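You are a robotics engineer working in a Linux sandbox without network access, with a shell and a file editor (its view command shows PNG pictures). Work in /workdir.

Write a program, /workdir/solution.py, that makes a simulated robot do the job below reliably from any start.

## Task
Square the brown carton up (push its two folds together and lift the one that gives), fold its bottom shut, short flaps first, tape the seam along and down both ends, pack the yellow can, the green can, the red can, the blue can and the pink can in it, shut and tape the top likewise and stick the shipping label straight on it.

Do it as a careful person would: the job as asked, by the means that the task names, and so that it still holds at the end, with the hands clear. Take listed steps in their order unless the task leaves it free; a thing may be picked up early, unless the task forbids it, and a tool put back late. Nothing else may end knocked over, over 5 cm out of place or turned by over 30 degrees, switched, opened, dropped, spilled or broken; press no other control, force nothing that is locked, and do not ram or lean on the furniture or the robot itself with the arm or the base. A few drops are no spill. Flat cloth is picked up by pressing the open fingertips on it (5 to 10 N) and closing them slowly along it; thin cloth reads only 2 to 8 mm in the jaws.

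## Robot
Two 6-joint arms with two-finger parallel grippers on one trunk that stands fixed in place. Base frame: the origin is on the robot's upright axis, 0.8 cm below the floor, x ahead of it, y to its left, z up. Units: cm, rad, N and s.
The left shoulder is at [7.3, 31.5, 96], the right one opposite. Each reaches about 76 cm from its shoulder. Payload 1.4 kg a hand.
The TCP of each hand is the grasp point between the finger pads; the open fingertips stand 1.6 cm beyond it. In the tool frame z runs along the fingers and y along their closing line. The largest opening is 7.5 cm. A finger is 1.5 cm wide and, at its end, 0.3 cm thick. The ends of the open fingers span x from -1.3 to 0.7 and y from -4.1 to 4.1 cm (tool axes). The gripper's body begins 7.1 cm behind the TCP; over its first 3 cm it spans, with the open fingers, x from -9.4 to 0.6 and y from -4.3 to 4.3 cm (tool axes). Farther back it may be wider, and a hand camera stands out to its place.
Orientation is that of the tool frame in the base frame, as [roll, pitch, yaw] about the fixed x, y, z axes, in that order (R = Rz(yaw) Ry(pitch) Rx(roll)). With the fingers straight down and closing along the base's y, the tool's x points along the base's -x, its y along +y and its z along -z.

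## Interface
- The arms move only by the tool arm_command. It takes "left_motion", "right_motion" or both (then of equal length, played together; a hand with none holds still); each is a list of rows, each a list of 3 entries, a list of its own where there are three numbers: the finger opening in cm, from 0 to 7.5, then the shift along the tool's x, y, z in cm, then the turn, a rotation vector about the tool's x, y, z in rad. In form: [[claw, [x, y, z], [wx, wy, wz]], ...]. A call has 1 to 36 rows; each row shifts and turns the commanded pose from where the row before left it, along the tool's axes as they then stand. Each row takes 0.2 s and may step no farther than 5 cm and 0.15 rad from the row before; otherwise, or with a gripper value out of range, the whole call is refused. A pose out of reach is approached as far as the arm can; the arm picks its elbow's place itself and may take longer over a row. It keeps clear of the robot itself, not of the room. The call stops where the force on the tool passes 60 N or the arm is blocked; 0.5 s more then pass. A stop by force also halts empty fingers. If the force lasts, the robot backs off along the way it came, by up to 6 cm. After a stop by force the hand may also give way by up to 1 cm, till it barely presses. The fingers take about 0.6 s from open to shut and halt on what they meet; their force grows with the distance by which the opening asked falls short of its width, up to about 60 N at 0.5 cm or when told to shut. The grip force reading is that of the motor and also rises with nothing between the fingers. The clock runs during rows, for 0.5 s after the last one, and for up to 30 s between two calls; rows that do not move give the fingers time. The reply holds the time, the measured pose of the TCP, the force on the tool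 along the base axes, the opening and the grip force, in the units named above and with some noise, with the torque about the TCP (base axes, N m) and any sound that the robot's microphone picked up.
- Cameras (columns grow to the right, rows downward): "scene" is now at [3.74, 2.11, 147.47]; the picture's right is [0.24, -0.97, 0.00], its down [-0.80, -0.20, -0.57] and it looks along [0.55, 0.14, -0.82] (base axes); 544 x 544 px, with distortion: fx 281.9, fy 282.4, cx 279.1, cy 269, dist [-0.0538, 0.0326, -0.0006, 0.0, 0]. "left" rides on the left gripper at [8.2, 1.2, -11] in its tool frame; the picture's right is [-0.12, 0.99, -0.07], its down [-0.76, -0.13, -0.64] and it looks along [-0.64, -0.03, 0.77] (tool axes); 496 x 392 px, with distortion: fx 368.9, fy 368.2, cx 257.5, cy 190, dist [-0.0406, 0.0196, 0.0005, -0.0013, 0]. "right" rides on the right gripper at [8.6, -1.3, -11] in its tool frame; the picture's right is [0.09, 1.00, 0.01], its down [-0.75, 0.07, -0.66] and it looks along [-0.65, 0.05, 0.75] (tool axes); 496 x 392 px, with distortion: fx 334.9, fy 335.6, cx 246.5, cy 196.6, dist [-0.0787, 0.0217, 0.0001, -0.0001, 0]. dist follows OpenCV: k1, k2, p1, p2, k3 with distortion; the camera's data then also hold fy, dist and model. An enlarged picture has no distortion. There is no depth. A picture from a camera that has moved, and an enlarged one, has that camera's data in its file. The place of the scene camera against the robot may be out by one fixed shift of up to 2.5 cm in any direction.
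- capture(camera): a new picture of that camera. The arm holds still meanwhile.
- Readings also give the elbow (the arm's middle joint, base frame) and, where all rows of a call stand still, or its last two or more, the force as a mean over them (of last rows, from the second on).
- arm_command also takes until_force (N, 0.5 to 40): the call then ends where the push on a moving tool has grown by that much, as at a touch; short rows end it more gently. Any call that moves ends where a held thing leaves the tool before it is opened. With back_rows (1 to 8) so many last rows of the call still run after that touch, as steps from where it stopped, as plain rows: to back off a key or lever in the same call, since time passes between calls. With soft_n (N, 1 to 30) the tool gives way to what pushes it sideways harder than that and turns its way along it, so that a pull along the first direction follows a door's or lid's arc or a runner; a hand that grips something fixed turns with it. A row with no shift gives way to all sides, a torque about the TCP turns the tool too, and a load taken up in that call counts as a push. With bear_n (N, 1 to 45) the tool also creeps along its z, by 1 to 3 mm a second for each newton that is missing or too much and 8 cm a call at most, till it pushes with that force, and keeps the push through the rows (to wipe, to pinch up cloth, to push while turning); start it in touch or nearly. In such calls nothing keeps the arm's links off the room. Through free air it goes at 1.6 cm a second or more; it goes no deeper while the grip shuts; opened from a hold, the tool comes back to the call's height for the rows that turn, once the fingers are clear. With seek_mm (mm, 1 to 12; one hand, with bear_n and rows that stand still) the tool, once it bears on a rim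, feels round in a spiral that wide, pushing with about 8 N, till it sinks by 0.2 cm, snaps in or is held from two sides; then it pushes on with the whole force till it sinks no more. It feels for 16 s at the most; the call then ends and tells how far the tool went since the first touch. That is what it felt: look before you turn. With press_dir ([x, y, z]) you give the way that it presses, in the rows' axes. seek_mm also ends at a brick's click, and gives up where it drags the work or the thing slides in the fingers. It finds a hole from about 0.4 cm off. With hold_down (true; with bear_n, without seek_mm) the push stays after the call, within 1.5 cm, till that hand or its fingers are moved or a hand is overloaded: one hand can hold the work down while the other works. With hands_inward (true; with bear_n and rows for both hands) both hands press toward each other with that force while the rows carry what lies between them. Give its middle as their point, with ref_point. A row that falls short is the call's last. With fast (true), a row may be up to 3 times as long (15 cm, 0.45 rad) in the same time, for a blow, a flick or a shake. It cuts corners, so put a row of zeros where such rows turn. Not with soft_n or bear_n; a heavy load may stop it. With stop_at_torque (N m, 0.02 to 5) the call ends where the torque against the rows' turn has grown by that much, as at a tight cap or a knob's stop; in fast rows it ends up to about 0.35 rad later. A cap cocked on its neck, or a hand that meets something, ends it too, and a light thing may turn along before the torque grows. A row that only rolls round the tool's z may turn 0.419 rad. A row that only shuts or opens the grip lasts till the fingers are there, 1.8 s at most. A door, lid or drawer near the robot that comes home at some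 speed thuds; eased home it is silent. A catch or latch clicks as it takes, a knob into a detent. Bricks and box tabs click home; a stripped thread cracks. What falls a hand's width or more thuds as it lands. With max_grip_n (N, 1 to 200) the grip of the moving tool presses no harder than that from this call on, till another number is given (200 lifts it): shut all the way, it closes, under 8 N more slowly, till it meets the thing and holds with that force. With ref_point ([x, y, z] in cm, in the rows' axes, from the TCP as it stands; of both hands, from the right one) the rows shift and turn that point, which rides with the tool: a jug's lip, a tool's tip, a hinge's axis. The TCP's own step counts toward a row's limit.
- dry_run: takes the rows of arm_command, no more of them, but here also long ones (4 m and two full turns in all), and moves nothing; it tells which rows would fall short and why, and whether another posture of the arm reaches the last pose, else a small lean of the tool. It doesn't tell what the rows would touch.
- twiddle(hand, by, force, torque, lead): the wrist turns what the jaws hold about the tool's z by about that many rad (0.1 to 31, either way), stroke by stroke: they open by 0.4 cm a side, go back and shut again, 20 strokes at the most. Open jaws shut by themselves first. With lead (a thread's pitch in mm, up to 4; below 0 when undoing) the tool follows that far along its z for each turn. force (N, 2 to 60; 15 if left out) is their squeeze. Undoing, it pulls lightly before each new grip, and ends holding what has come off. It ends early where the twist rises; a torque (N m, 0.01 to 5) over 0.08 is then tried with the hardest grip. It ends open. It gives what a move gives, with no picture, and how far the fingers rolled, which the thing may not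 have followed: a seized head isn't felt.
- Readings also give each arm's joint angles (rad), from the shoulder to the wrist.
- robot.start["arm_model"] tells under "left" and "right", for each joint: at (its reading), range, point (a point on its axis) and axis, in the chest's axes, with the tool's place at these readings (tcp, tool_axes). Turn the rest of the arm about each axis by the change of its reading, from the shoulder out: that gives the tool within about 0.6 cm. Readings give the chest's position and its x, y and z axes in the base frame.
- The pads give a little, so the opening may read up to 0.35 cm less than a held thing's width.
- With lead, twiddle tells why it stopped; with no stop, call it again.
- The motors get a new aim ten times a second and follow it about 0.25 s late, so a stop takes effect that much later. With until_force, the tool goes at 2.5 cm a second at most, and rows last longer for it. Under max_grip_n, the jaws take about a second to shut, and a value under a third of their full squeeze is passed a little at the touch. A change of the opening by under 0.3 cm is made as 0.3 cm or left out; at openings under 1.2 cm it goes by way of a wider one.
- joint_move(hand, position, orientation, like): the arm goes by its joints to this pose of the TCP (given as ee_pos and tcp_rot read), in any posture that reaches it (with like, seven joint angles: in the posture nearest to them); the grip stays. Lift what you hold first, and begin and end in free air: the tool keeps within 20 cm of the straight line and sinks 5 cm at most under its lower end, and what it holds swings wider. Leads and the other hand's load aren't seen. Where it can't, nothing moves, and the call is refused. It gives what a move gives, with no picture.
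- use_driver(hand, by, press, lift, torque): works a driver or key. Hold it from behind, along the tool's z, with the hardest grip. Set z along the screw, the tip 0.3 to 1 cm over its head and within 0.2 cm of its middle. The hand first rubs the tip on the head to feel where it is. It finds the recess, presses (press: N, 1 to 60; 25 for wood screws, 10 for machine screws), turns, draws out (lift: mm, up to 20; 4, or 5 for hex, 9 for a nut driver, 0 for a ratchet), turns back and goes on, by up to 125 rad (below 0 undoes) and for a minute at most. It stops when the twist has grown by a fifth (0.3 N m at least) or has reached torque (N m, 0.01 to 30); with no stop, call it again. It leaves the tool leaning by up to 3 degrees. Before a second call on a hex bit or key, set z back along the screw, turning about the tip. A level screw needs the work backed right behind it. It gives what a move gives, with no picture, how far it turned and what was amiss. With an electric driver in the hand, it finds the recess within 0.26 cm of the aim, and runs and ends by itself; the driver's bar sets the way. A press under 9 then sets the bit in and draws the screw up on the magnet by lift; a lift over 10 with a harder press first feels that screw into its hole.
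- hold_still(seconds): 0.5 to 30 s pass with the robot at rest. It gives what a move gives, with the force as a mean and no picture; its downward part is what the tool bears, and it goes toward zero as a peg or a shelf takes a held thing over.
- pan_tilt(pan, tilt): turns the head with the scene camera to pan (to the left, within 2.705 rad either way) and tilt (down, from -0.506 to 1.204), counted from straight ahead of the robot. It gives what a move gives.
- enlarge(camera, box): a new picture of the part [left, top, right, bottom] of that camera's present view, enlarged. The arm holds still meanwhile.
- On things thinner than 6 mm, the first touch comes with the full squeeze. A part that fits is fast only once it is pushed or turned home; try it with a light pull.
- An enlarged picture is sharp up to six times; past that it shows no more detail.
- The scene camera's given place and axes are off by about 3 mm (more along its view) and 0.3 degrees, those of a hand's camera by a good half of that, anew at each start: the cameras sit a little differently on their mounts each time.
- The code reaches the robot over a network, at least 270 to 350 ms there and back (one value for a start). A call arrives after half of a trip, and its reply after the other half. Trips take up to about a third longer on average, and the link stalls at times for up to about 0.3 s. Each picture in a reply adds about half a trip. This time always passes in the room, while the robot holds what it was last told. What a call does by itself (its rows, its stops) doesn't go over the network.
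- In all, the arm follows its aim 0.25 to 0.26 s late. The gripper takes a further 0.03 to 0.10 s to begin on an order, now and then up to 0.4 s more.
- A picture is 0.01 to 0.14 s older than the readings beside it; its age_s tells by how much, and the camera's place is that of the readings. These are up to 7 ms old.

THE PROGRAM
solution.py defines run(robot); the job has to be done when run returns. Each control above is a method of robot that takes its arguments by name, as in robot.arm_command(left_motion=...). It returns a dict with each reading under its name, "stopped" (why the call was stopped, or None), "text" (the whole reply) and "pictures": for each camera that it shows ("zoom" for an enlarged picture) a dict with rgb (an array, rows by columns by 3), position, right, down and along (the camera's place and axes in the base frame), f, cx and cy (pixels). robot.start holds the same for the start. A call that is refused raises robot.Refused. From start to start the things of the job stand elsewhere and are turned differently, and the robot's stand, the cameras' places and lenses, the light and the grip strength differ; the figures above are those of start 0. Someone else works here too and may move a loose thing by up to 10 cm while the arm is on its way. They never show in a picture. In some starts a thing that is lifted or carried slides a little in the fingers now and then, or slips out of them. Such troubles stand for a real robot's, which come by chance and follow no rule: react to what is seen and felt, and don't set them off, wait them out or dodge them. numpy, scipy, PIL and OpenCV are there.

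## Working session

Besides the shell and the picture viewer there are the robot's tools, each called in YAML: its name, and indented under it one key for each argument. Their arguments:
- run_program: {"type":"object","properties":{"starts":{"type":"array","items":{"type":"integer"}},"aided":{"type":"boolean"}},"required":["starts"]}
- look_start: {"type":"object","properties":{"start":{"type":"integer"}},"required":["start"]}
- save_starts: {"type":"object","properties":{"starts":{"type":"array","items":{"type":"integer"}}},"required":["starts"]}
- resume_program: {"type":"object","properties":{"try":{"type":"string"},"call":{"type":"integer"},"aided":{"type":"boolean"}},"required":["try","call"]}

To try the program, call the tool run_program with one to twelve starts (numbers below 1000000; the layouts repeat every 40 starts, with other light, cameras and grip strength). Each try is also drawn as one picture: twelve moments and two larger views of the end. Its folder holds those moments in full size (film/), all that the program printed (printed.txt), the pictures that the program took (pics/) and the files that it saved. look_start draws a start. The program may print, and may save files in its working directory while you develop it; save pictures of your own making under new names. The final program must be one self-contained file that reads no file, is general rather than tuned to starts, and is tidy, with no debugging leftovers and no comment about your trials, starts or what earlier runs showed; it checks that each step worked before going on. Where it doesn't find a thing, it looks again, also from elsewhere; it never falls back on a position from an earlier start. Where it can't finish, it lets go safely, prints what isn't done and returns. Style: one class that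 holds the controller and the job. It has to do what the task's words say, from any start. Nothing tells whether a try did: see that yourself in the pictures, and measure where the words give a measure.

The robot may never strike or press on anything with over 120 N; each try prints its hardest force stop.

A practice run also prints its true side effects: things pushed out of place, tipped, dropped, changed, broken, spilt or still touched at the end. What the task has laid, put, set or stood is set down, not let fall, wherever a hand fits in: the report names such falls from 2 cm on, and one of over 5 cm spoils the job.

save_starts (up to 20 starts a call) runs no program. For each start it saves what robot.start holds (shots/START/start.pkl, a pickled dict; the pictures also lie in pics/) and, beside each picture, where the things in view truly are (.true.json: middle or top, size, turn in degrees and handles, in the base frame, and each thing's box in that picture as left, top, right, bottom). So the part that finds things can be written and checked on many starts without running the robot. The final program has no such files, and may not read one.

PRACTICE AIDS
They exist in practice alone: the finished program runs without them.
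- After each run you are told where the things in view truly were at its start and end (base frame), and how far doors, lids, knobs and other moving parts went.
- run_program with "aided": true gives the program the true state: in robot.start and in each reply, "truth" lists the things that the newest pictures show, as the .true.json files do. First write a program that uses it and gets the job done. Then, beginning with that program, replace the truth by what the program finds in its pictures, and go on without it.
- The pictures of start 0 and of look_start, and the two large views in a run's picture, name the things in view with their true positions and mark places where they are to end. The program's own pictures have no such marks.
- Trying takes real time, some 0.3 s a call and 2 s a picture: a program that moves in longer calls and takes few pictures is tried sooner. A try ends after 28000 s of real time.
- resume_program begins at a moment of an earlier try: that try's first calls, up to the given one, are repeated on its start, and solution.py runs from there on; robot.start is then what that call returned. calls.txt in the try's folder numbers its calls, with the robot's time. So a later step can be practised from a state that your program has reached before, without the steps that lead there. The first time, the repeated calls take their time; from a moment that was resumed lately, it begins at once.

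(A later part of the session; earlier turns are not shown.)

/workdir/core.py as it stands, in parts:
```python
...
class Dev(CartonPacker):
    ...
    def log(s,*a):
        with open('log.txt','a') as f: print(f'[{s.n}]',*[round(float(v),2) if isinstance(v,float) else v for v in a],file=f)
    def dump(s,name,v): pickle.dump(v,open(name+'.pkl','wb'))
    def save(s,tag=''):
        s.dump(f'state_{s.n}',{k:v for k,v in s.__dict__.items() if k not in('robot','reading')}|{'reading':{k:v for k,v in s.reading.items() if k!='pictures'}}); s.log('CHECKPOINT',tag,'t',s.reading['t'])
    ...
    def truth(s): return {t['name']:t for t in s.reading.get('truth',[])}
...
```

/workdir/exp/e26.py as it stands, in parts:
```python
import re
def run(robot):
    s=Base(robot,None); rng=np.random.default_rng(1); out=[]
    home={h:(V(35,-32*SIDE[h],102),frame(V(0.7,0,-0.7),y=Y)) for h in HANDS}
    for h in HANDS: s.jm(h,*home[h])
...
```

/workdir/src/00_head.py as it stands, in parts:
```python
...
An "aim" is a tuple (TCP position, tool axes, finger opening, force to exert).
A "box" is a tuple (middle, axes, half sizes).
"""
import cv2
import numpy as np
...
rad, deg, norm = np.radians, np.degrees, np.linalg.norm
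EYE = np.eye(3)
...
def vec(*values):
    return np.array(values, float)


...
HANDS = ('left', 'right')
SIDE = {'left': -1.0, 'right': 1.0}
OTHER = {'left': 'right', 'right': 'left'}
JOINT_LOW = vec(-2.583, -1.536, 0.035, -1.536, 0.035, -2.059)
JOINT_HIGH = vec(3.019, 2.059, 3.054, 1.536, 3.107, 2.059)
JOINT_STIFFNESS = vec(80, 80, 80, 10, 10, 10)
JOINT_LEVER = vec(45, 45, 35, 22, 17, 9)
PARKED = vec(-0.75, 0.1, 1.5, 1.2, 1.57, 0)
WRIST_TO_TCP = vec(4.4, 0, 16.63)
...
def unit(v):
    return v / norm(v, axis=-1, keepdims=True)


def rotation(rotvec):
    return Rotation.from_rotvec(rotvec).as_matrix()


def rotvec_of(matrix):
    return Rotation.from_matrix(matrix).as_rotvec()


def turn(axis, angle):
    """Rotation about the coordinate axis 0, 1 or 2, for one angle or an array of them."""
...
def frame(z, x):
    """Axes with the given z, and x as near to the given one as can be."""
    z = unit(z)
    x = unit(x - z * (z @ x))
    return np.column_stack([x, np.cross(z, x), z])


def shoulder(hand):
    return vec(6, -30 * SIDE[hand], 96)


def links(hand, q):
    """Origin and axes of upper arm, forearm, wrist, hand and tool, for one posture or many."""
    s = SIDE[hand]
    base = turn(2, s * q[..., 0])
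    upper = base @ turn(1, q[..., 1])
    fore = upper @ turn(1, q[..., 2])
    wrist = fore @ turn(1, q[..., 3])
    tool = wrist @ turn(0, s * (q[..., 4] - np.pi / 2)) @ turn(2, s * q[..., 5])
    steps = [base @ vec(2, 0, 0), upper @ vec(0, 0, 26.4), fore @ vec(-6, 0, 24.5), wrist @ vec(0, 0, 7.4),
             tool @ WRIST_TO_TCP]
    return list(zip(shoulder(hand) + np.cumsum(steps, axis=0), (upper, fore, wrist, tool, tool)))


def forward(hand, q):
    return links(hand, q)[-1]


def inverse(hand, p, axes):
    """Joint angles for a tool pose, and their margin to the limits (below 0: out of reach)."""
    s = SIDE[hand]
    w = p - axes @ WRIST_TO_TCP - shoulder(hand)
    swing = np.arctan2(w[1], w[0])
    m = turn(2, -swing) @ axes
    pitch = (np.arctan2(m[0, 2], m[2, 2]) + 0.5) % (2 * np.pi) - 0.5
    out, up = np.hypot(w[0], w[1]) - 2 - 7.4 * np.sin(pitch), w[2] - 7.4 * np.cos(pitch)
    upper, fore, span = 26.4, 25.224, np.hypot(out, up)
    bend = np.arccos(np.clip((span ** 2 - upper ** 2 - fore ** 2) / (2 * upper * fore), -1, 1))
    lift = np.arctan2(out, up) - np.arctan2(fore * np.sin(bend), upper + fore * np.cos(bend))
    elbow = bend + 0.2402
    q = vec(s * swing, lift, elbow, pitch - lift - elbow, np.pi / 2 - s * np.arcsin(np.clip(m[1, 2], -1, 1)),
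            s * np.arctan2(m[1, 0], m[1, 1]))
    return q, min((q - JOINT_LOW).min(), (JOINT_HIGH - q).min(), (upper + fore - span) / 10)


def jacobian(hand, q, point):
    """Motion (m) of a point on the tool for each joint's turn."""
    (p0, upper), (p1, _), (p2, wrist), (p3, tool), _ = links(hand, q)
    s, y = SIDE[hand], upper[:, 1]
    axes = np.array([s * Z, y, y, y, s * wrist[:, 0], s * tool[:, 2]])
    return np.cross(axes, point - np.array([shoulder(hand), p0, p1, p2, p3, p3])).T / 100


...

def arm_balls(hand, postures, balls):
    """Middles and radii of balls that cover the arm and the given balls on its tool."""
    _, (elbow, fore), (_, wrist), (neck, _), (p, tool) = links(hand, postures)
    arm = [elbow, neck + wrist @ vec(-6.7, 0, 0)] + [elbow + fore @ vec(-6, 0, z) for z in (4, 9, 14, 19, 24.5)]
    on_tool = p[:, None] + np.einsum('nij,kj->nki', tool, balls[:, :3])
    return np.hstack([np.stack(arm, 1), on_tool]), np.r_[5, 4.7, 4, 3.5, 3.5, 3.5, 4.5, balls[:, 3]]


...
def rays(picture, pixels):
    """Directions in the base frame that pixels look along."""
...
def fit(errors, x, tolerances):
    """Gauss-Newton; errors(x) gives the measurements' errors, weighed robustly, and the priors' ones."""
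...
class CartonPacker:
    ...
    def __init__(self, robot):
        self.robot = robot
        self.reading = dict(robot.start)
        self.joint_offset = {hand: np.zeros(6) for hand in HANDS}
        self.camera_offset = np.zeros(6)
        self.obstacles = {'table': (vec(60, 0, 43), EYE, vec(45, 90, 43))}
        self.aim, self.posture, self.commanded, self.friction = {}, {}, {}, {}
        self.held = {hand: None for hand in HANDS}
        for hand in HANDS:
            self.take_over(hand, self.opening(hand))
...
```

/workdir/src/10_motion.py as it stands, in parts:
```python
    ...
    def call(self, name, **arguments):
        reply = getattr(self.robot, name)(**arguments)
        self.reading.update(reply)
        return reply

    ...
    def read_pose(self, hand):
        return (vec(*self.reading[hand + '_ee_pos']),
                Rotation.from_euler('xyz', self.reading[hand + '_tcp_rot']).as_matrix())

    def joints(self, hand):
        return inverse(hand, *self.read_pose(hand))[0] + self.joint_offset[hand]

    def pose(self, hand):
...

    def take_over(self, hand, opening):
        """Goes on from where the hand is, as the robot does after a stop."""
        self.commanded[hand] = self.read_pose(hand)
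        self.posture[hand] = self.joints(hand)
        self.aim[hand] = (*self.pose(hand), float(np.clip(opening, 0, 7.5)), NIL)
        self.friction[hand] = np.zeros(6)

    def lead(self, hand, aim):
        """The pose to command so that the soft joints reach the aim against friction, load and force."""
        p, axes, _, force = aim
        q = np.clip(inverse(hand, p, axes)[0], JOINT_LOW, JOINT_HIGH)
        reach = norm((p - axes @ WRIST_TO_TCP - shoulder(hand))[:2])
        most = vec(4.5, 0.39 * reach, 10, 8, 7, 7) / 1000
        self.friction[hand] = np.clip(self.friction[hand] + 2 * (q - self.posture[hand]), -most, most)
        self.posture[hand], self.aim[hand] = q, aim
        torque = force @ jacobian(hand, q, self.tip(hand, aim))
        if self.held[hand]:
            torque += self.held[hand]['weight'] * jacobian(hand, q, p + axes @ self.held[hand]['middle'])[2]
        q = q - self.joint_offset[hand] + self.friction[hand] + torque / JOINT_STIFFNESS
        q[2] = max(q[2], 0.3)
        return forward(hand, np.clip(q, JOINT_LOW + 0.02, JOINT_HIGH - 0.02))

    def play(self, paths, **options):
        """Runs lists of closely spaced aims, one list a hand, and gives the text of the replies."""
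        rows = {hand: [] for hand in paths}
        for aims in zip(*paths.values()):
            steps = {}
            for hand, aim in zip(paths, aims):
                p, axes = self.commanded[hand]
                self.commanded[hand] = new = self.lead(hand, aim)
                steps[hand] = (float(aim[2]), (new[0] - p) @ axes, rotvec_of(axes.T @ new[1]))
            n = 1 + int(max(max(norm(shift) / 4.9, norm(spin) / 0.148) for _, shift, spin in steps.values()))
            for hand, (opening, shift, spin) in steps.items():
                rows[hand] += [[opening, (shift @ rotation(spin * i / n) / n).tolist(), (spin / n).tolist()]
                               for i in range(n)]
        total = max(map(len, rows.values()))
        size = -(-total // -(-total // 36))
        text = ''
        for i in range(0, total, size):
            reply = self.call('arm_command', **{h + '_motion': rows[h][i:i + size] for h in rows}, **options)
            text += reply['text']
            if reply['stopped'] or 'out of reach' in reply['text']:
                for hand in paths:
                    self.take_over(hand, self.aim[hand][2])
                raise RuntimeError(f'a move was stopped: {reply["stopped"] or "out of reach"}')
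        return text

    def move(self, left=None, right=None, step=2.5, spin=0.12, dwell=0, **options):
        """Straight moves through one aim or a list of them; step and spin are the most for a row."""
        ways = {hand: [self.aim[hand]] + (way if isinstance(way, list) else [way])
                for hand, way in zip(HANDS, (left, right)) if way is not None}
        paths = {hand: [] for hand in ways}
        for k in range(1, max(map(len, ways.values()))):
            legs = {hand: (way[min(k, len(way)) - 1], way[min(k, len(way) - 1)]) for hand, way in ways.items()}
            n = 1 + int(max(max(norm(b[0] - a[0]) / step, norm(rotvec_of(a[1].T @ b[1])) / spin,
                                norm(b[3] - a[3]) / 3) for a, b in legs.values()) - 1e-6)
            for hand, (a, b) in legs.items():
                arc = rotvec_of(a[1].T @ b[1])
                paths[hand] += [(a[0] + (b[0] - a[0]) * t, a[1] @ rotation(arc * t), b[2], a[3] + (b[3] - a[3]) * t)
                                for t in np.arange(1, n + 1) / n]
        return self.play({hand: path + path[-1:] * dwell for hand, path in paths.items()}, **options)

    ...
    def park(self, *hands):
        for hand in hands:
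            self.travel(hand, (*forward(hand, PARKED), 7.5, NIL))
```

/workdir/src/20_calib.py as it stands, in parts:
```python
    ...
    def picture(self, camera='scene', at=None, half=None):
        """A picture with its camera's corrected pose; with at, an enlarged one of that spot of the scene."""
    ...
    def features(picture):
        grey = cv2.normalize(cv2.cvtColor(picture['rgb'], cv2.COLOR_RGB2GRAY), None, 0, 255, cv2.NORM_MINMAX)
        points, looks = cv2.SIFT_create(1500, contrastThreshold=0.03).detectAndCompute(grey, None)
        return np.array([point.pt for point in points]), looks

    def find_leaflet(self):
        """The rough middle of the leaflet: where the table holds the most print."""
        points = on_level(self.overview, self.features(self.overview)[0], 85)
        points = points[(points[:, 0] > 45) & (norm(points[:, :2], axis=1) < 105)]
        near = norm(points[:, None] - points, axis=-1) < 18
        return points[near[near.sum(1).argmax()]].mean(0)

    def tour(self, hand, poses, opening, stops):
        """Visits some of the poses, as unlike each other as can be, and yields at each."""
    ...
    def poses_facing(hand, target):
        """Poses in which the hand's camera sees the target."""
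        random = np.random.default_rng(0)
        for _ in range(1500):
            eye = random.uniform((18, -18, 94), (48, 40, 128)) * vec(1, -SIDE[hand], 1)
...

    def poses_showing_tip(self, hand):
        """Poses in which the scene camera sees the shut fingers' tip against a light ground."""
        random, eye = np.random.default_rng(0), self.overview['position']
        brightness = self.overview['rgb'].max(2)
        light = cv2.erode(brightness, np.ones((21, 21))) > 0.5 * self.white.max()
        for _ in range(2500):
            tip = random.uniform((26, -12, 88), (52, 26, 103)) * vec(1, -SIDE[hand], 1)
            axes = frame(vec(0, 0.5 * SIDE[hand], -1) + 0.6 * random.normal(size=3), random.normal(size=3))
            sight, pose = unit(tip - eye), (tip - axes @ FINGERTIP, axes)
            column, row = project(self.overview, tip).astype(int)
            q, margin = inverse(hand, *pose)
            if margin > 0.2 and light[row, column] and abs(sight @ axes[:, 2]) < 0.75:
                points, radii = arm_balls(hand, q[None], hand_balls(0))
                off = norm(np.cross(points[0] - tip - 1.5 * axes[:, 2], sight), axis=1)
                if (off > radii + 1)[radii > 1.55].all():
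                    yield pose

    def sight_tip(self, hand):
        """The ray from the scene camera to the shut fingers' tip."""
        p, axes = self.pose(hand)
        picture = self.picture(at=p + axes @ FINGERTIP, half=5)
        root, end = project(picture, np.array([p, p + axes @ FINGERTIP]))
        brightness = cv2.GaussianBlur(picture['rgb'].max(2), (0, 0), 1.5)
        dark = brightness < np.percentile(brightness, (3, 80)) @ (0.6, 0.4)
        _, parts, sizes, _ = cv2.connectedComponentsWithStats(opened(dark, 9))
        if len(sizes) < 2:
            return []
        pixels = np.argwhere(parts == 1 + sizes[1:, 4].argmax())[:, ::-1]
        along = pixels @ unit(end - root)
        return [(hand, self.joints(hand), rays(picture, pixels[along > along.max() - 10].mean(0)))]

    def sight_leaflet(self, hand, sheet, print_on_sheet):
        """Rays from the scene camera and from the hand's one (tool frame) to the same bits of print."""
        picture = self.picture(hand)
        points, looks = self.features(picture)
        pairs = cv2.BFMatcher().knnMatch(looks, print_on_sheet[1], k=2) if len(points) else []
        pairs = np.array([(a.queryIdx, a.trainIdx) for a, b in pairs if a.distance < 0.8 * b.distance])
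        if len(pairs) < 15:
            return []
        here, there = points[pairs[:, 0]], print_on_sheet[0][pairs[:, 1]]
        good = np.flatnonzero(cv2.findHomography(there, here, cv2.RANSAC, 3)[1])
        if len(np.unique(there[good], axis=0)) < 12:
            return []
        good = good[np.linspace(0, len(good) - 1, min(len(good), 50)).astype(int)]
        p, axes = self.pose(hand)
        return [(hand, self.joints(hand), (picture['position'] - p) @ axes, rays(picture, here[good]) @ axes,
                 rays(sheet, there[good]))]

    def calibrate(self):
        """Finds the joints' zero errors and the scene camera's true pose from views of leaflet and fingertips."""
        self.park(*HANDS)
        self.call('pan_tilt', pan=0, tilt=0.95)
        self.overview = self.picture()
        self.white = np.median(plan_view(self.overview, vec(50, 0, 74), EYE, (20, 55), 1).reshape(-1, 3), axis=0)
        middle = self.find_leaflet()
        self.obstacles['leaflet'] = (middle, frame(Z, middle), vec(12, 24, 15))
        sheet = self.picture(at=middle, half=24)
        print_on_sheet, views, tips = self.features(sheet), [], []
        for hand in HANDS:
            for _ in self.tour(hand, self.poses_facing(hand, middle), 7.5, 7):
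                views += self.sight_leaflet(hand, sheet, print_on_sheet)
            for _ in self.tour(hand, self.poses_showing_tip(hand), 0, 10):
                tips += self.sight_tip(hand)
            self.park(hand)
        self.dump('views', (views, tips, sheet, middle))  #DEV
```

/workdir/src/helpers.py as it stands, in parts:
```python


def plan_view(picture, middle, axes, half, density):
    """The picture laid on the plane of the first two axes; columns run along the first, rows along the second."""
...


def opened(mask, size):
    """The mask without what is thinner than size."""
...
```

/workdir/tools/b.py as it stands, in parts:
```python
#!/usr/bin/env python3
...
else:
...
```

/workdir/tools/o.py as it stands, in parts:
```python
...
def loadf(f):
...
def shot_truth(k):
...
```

```bash
cd /workdir; python3 - <<'E'
import re
f='src/00_head.py'; s=open(f).read()
s=s.replace('''def shoulder(hand):
    return vec(6, -30 * SIDE[hand], 96)


''','')
s=s.replace('A "box" is a tuple (middle, axes, half sizes).','A "box" is a tuple (middle, axes, half sizes), an "arm" one of (side, shoulder, axes of its mount).')
s=s.replace("JOINT_LOW = vec","ARMS = {hand: (SIDE[hand], vec(6, -30 * SIDE[hand], 96), EYE) for hand in HANDS}\nJOINT_LOW = vec",1)
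s=s.replace("JOINT_LEVER =","JOINT_SAG = rad(vec(0, 1.0, 0.33, 2.9, 3.3, 0))\nJOINT_PLAY = rad(vec(0.17, 0.04, 0, 0, 0.15, 0.05))\nJOINT_LEVER =",1)
s=s.replace('def links(hand, q):','def links(arm, q):').replace('''    s = SIDE[hand]
    base = turn(2''','''    s, shoulder, mount = arm
    base = mount @ turn(2''').replace('zip(shoulder(hand) +','zip(shoulder +')
s=s.replace('''def forward(hand, q):
    return links(hand, q)''','''def forward(arm, q):
    return links(arm, q)''').replace('def inverse(hand,','def inverse(arm,')
s=s.replace('''    s = SIDE[hand]
    w = p - axes @ WRIST_TO_TCP - shoulder(hand)''','''    s, shoulder, mount = arm
    w = (p - axes @ WRIST_TO_TCP - shoulder) @ mount''').replace('turn(2, -swing) @ axes','turn(2, -swing) @ mount.T @ axes')
s=s.replace('def jacobian(hand,','def jacobian(arm,').replace('''links(hand, q)
    s, y = SIDE[hand], upper[:, 1]''','''links(arm, q)
    s, y = arm[0], upper[:, 1]''').replace('[shoulder(hand), p0','[arm[1], p0')
s=s.replace('def arm_balls(hand,','def arm_balls(arm,').replace('links(hand, postures)','links(arm, postures)')
s=s.replace("        self.joint_offset = {","        self.arm = dict(ARMS)\n        self.joint_offset = {")
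s=s.replace("self.aim, self.posture, self.commanded, self.friction = {}, {}, {}, {}","self.aim, self.posture, self.commanded = {}, {}, {}\n        self.last_way = {hand: np.zeros(6) for hand in HANDS}")
open(f,'w').write(s)

f='src/10_motion.py'; s=open(f).read()
s=s.replace('''    def joints(self, hand):
        return inverse(hand, *self.read_pose(hand))[0] + self.joint_offset[hand]
''','''    def joint_error(self, hand, q):
        """What the joints' readings lack: zero errors, sag and play."""
        neck, axes = links(ARMS[hand], q)[3]
        lever = jacobian(ARMS[hand], q, neck + axes @ vec(1, 0, 6))[2]
        return self.joint_offset[hand] - JOINT_SAG * lever - JOINT_PLAY * self.last_way[hand]

    def joints(self, hand):
        q = inverse(ARMS[hand], *self.read_pose(hand))[0]
        return q + self.joint_error(hand, q)
''')
s=s.replace("        self.friction[hand] = np.zeros(6)\n","")
a=s.index('        reach = norm((p - axes'); b=s.index('        self.posture[hand], self.aim[hand] = q, aim')
s=s[:a]+'''        friction = vec(4.5, 0.39 * norm((p - axes @ WRIST_TO_TCP - ARMS[hand][1])[:2]), 10, 8, 7, 7) / 1000
        self.last_way[hand] = np.clip(self.last_way[hand] + 2 * (q - self.posture[hand]) / friction, -1, 1)
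'''+s[b:]
s=s.replace("q = q - self.joint_offset[hand] + self.friction[hand] + torque","q = q - self.joint_error(hand, q) + friction * self.last_way[hand] + torque")
s=s.replace("return forward(hand, np.clip(q, JOINT_LOW + 0.02","return forward(ARMS[hand], np.clip(q, JOINT_LOW + 0.02")
a=s.index('    def play('); b=s.index('    def move(')
s=s[:a]+'''    def rows_for(self, aims):
        """Rows of arm_command that take the hands on to their next aims."""
        steps = {}
        for hand, aim in aims.items():
            p, axes = self.commanded[hand]
            self.commanded[hand] = new = self.lead(hand, aim)
            steps[hand] = (float(aim[2]), (new[0] - p) @ axes, rotvec_of(axes.T @ new[1]))
        n = 1 + int(max(max(norm(shift) / 4.9, norm(spin) / 0.148) for _, shift, spin in steps.values()))
        return [{hand: [opening, (shift @ rotation(spin * i / n) / n).tolist(), (spin / n).tolist()]
                 for hand, (opening, shift, spin) in steps.items()} for i in range(n)]

    def play(self, paths, **options):
        """Runs lists of closely spaced aims, one list a hand, and gives the text of the replies."""
        aims = [dict(zip(paths, step)) for step in zip(*paths.values())]
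        rows, done, text = [], 0, ''
        while rows or done < len(aims):
            while done < len(aims) and len(rows) < 36:
                rows += [(done, row) for row in self.rows_for(aims[done])]
                done += 1
            batch, rows = rows[:36], rows[36:]
            reply = self.call('arm_command', **{h + '_motion': [row[h] for _, row in batch] for h in paths}, **options)
            text += reply['text']
            trouble = reply['stopped'] or ('out of reach' if 'out of reach' in reply['text'] else None)
            if trouble:
                for hand in paths:
                    self.take_over(hand, batch[0][1][hand][0], trouble == 'out of reach')
                loss = re.search(r'row (\\d+) \\((\\w+) hand\\): the held thing left', trouble)
                if not loss or self.held[loss[2]]:
                    raise RuntimeError(f'a move failed: {trouble}')
                rows, done = [], min(batch[min(int(loss[1]), len(batch)) - 1][0] + 1, len(aims) - 1)
        return text

'''+s[b:]
s=s.replace('''    def take_over(self, hand, opening):
        """Goes on from where the hand is, as the robot does after a stop."""
        self.commanded[hand] = self.read_pose(hand)
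''','''    def take_over(self, hand, opening, reset=False):
        """Goes on from where the hand is. The robot does so after a stop; else it has to be reset."""
        self.commanded[hand] = self.read_pose(hand)
        if reset:
            with suppress(self.robot.Refused):
                self.call('joint_move', hand=hand, position=self.reading[hand + '_ee_pos'],
                          orientation=self.reading[hand + '_tcp_rot'])
''')
s=re.sub(r'\b(forward|inverse|jacobian|arm_balls)\((hand|other),',r'\1(self.arm[\2],',s)
open(f,'w').write(s)
f='src/00_head.py'; s=open(f).read(); s=s.replace('import cv2','import re\nfrom contextlib import suppress\n\nimport cv2',1); open(f,'w').write(s)

f='src/20_calib.py'; s=open(f).read()
s=re.sub(r'\b(forward|inverse|jacobian|arm_balls)\((hand|other),',r'\1(self.arm[\2],',s)
s=s.replace('abs(sight @ axes[:, 2]) < 0.75','abs(sight @ axes[:, 2]) < 0.6')
a=s.index('        dark = brightness <'); b=s.index('    def sight_leaflet')
s=s[:a]+'''        near = norm(np.indices(brightness.shape).T - len(brightness) / 2, axis=-1) < 0.37 * len(brightness)
        dark = near & (brightness < np.percentile(brightness, (3, 80)) @ (0.6, 0.4))
        for pixels in blobs(opened(dark, 9))[:1]:
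            along = pixels @ unit(end - root)
            pixels = pixels[along > along.max() - 35]
            if pixels.std(0).max() < 22:
                return [(hand, self.joints(hand), rays(picture, pixels.mean(0)))]
        return []

'''+s[b:]
s=s.replace('''(picture['position'] - p) @ axes, rays(picture, here[good]) @ axes,
                 rays(sheet, there[good]))]''','''rays(sheet, there[good]), (picture['position'] - p) @ axes,
                 rays(picture, here[good]) @ axes)]''')
a=s.index('    def calibrate(')
s=s[:a]+'''    def adjust(self, sights, leaflet):
        """Fits the arms and the cameras so that the rays of all sights meet; the leaflet is a plane."""
        spread = {'joints': np.tile(rad([1.2, 1.2, 1.2, 3, 3, 3]), (2, 1)),
                  'mounts': np.tile([0.7, 0.7, 0.3, 0.01, 0.012, 0.005], (2, 1)),
                  'cameras': np.tile([0.2, 0.2, 0.2, 0.0035, 0.0035, 0.0035], (2, 1)),
                  'scene': vec(1.2, 1.2, 1.2, 0.0035, 0.0035, 0.0035), 'plane': vec(8, 0.5, 0.5),
                  'scatter': np.full((len(sights), 6), rad(0.1))}
        ends = np.cumsum([s.size for s in spread.values()])
        to_leaflet = leaflet - self.overview['position']

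        def unpack(x):
            v = {name: s * part.reshape(s.shape) for (name, s), part in zip(spread.items(), np.split(x, ends))}
            return v, {hand: (SIDE[hand], ARMS[hand][1] + m[:3], rotation(m[3:] - 0.01 * Y))
                       for hand, m in zip(HANDS, v['mounts'])}

        def errors(x):
            v, arms = unpack(x)
            eye, head, misses = self.overview['position'] + v['scene'][:3], rotation(v['scene'][3:]), []
            normal = frame(to_leaflet, Z) @ vec(*v['plane'][1:], 1)
            postures = np.array([sight[1] for sight in sights]) + v['scatter']
            for hand, offset, camera in zip(HANDS, v['joints'], v['cameras']):
                lens = rotation(camera[3:])
                for (owner, _, seen, *own), p, axes in zip(sights, *forward(arms[hand], postures + offset)):
                    seen = seen @ head.T
                    if owner == hand and own:
                        points = eye + seen * ((norm(to_leaflet) + v['plane'][0]) / (seen @ normal))[:, None]
                        meant = unit(points - p - axes @ (own[0] + camera[:3]))
                        misses.append(500 * (meant - own[1] @ (axes @ lens).T).ravel())
                    elif owner == hand:
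                        misses.append(np.cross(p + 1.3 * axes[:, 2] - eye, seen) / 0.08)
            self.misses = misses  #DEV
            return np.concatenate(misses), x

        v, self.arm = unpack(fit(errors, np.zeros(ends[-1]), [100, 20, 4, 1.5, 1.5]))
        self.joint_offset, self.camera_offset = dict(zip(HANDS, v['joints'])), v['scene']
        self.log('tips', [round(0.08 * float(norm(m)), 2) for m in self.misses if len(m) == 3], 'views', [round(float(np.median(abs(m))), 1) for m in self.misses if len(m) > 3], 'scatter', deg(v['scatter']).std(), 'joints', deg(v['joints']).round(1).tolist(), 'scene', v['scene'][:3])  #DEV
        eye = self.overview['position'] + v['scene'][:3]
        return eye + to_leaflet + v['plane'][0] * unit(to_leaflet), unit(frame(to_leaflet, Z) @ vec(*v['plane'][1:], 1))

    def calibrate(self):
        """Finds the errors of the arms and of the scene camera from views of the leaflet and the fingertips."""
        self.park(*HANDS)
        self.call('pan_tilt', pan=0, tilt=0.95)
        self.overview = self.picture()
        self.white = np.median(plan_view(self.overview, vec(50, 0, 74), EYE, (20, 55), 1).reshape(-1, 3), axis=0)
        middle = self.find_leaflet()
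        self.obstacles['leaflet'] = (middle, frame(Z, middle), vec(12, 24, 15))
        sheet = self.picture(at=middle, half=24)
        print_on_sheet, sights = self.features(sheet), []
        for hand in HANDS:
            before = len(sights)
            for _ in self.tour(hand, self.poses_facing(hand, middle), 7.5, 7):
                sights += self.sight_leaflet(hand, sheet, print_on_sheet)
            for _ in self.tour(hand, self.poses_showing_tip(hand), 0, 10):
                sights += self.sight_tip(hand)
            self.park(hand)
            if len(sights) - before < 7:
                raise RuntimeError(f'the {hand} hand is not seen well enough')
        self.dump('sights', (sights, middle))  #DEV
        middle, normal = self.adjust(sights, middle)
        self.obstacles['leaflet'] = (middle, frame(normal, Z), vec(18, 25, 1))
        self.overview = self.picture()
        for hand in HANDS:
            self.take_over(hand, 7.5, True)
'''
open(f,'w').write(s)
open('src/helpers.py','a').write('''

def blobs(mask):
    """The pixels of each connected part of a mask, the largest first."""
    count, parts, stats, _ = cv2.connectedComponentsWithStats(mask.astype(np.uint8))
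    return [np.argwhere(parts == i)[:, ::-1] for i in sorted(range(1, count), key=lambda i: -stats[i, 4])]
''')
E
cat > x/cal.py <<'E'
def run(robot):
    s=Dev(robot); s.calibrate(); s.save()
    for k,t in s.truth().items():
        if 'can' in k or k=='shipping label': s.picture(at=vec(*t['centre']),half=9)
        if k=='red tape gun': s.picture(at=vec(*t['centre']),half=20)
        if k=='brown carton': s.picture(at=vec(*t['centre'])+turn(2,rad(t['yaw']))@X*7.5,half=26)
E
python3 tools/b.py x/cal.py; cat tools/fake.py; python3 -c "
import sys; sys.path[:0]=['tools']
from o import *
for k,t in shot_truth(18).items(): print(t)
" | cut -c1-330
```

```text
#!/usr/bin/env python3
# kinematic pre-check of an experiment build (solution.py on lib0): clearance and joint margins of commanded poses
import os,sys,runpy
os.makedirs('/tmp/fk',exist_ok=True); os.chdir('/tmp/fk')
G={}; exec(open('/workdir/solution.py').read(),G); globals().update(G)
def call(s,name,**kw):
    s.n+=1
    if name=='arm_command':
        n=len(next(v for k,v in kw.items() if 'motion' in k)); out=[]
        for i in range(n):
            Q=[]; m=[]
            for h in HANDS:
                if h+'_motion' in kw:
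                    w,d,o=kw[h+'_motion'][i]; p,R,_=s.fk_[h]; s.fk_[h]=(p+R@d,R@rmat(o),w)
                q,mm=ik(h,*s.fk_[h][:2]); m.append(mm); Q.append(arm_balls(h,q[None],hand_balls(s.fk_[h][2])))
            g=np.linalg.norm(Q[0][0][0][:,None]-Q[1][0][0],axis=-1)-Q[0][1][:,None]-Q[1][1]
            out.append((g.min(),min((box_gap(P,b)-r).min() for P,r in Q for b in BODY),*m,*np.unravel_index(g.argmin(),g.shape)))
        out=np.array(out)
        if out[:,:2].min()<1 or out[:,2:4].min()<0.1: print(s.n,'gap,body,margins',out[:,:4].min(0),'pair',out[out[:,0].argmin(),4:],out[:,0].round(1) if out[:,0].min()<0 else '')
    for h in HANDS:
        s.r[h+'_ee_pos']=s.aim[h][0]; s.r[h+'_tcp_rot']=Rotation.from_matrix(s.aim[h][1]).as_euler('xyz')
    return {'stopped':None,'text':''}
B=G['Base']; B.call=call; B.short=False; init=B.__init__
def ini(s,r,st):
    init(s,r,st); s.fk_={h:s.cmd[h]+(s.aim[h][2],) for h in HANDS}
B.__init__=ini; B.snap=B.cap=B.zoom=B.show=B.save=lambda *a,**k:None; B.log=lambda s,*a:'UNREACH' in str(a[0]) and print(s.n,*a)
class R: start={}
G['run'](R())
{'name': 'brown carton', 'centre': [42.5, 0.7, 73.6], 'size': [21.0, 11.1, 0.4], 'yaw': -96.0, 'tilt': 0, 'foot_top_z': [73.4, 73.8], 'box': [28, 248, 67, 303]}
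{'name': 'yellow can', 'centre': [58.5, 15.8, 77.7], 'size': [5.4, 5.4, 8.5], 'yaw': 12.0, 'tilt': 0, 'foot_top_z': [73.4, 81.9]}
{'name': 'brown carton inside', 'top': [37.6, 1.2, 81.3], 'size': [19.8, 13.8], 'yaw': -96.0}
{'name': 'green can', 'centre': [29.7, 30.5, 77.7], 'size': [5.4, 5.4, 8.5], 'yaw': 168.0, 'tilt': 0, 'foot_top_z': [73.4, 81.9], 'box': [69, 148, 137, 222]}
{'name': 'red can', 'centre': [50.8, 28.5, 77.7], 'size': [5.4, 5.4, 8.5], 'yaw': -164.0, 'tilt': 0, 'foot_top_z': [73.4, 81.9], 'box': [185, 293, 189, 306]}
{'name': 'blue can', 'centre': [43.2, 36.8, 77.7], 'size': [5.4, 5.4, 8.5], 'yaw': 90.0, 'tilt': 0, 'foot_top_z': [73.4, 81.9], 'box': [183, 226, 225, 298]}
{'name': 'pink can', 'centre': [58.2, 24.2, 77.7], 'size': [5.4, 5.4, 8.5], 'yaw': -165.0, 'tilt': 0, 'foot_top_z': [73.4, 81.9]}
{'name': 'shipping label', 'centre': [49.8, -45.8, 80.9], 'size': [7.6, 11.4, 0.0], 'yaw': -96.0, 'tilt': 0, 'foot_top_z': [80.9, 81.0]}
{'name': 'red tape gun', 'centre': [33.6, -42.0, 76.3], 'size': [30.7, 12.5, 5.8], 'yaw': -100.0, 'tilt': 0, 'foot_top_z': [73.4, 79.2], 'handles': [[33.5, -32.5, 76.3]]}
{'name': 'label feeder', 'centre': [52.3, -46.0, 77.2], 'size': [12.0, 11.8, 7.5], 'yaw': -96.0, 'tilt': 0, 'foot_top_z': [73.4, 80.9]}
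{'name': 'brown carton right bottom flap', 'centre': [31.7, -16.3, 73.9], 'handles': [[29.0, -13.6, 73.8]], 'moves': 'turns', 'axis': [0.1, 0.99, -0.03], 'pivot': [35.5, -16.6, 73.9], 'now': -0.0, 'shut_open': [90.0, 0.0]}
{'name': 'brown carton right wall', 'centre': [40.7, -17.2, 73.9], 'moves': 'turns', 'axis': [-0.99, 0.1, 0.0], 'pivot': [41.4, -9.7, 73.8], 'now': 2.0, 'shut_open': [90.0, 0.0]}
{'name': 'brown carton back bottom flap', 'centre': [31.6, -13.2, 74.5], 'handles': [[28.3, -16.3, 74.5]], 'moves': 'turns', 'axis': [-0.1, -0.99, 0.0], 'pivot': [35.4, -13.6, 74.5], 'now': 0.0, 'shut_open': [90.0, 0.0]}
{'name': 'brown carton back wall', 'centre': [41.0, -14.2, 74.5], 'moves': 'turns', 'axis': [-0.99, 0.1, 0.0], 'pivot': [39.9, -24.6, 74.3], 'now': 178.0, 'shut_open': [90.0, 0.0]}
{'name': 'brown carton right top flap', 'centre': [49.6, -18.1, 73.9], 'handles': [[52.6, -18.4, 73.9]], 'moves': 'turns', 'axis': [-0.1, -0.99, 0.03], 'pivot': [45.8, -17.7, 73.9], 'now': -0.0, 'shut_open': [90.0, 0.0]}
{'name': 'brown carton back top flap', 'centre': [50.3, -15.2, 74.5], 'handles': [[53.3, -15.5, 74.5]], 'moves': 'turns', 'axis': [0.1, 0.99, 0.0], 'pivot': [46.5, -14.8, 74.5], 'now': 0.0, 'shut_open': [90.0, 0.0], 'box': [-7, 323, 10, 345]}
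```

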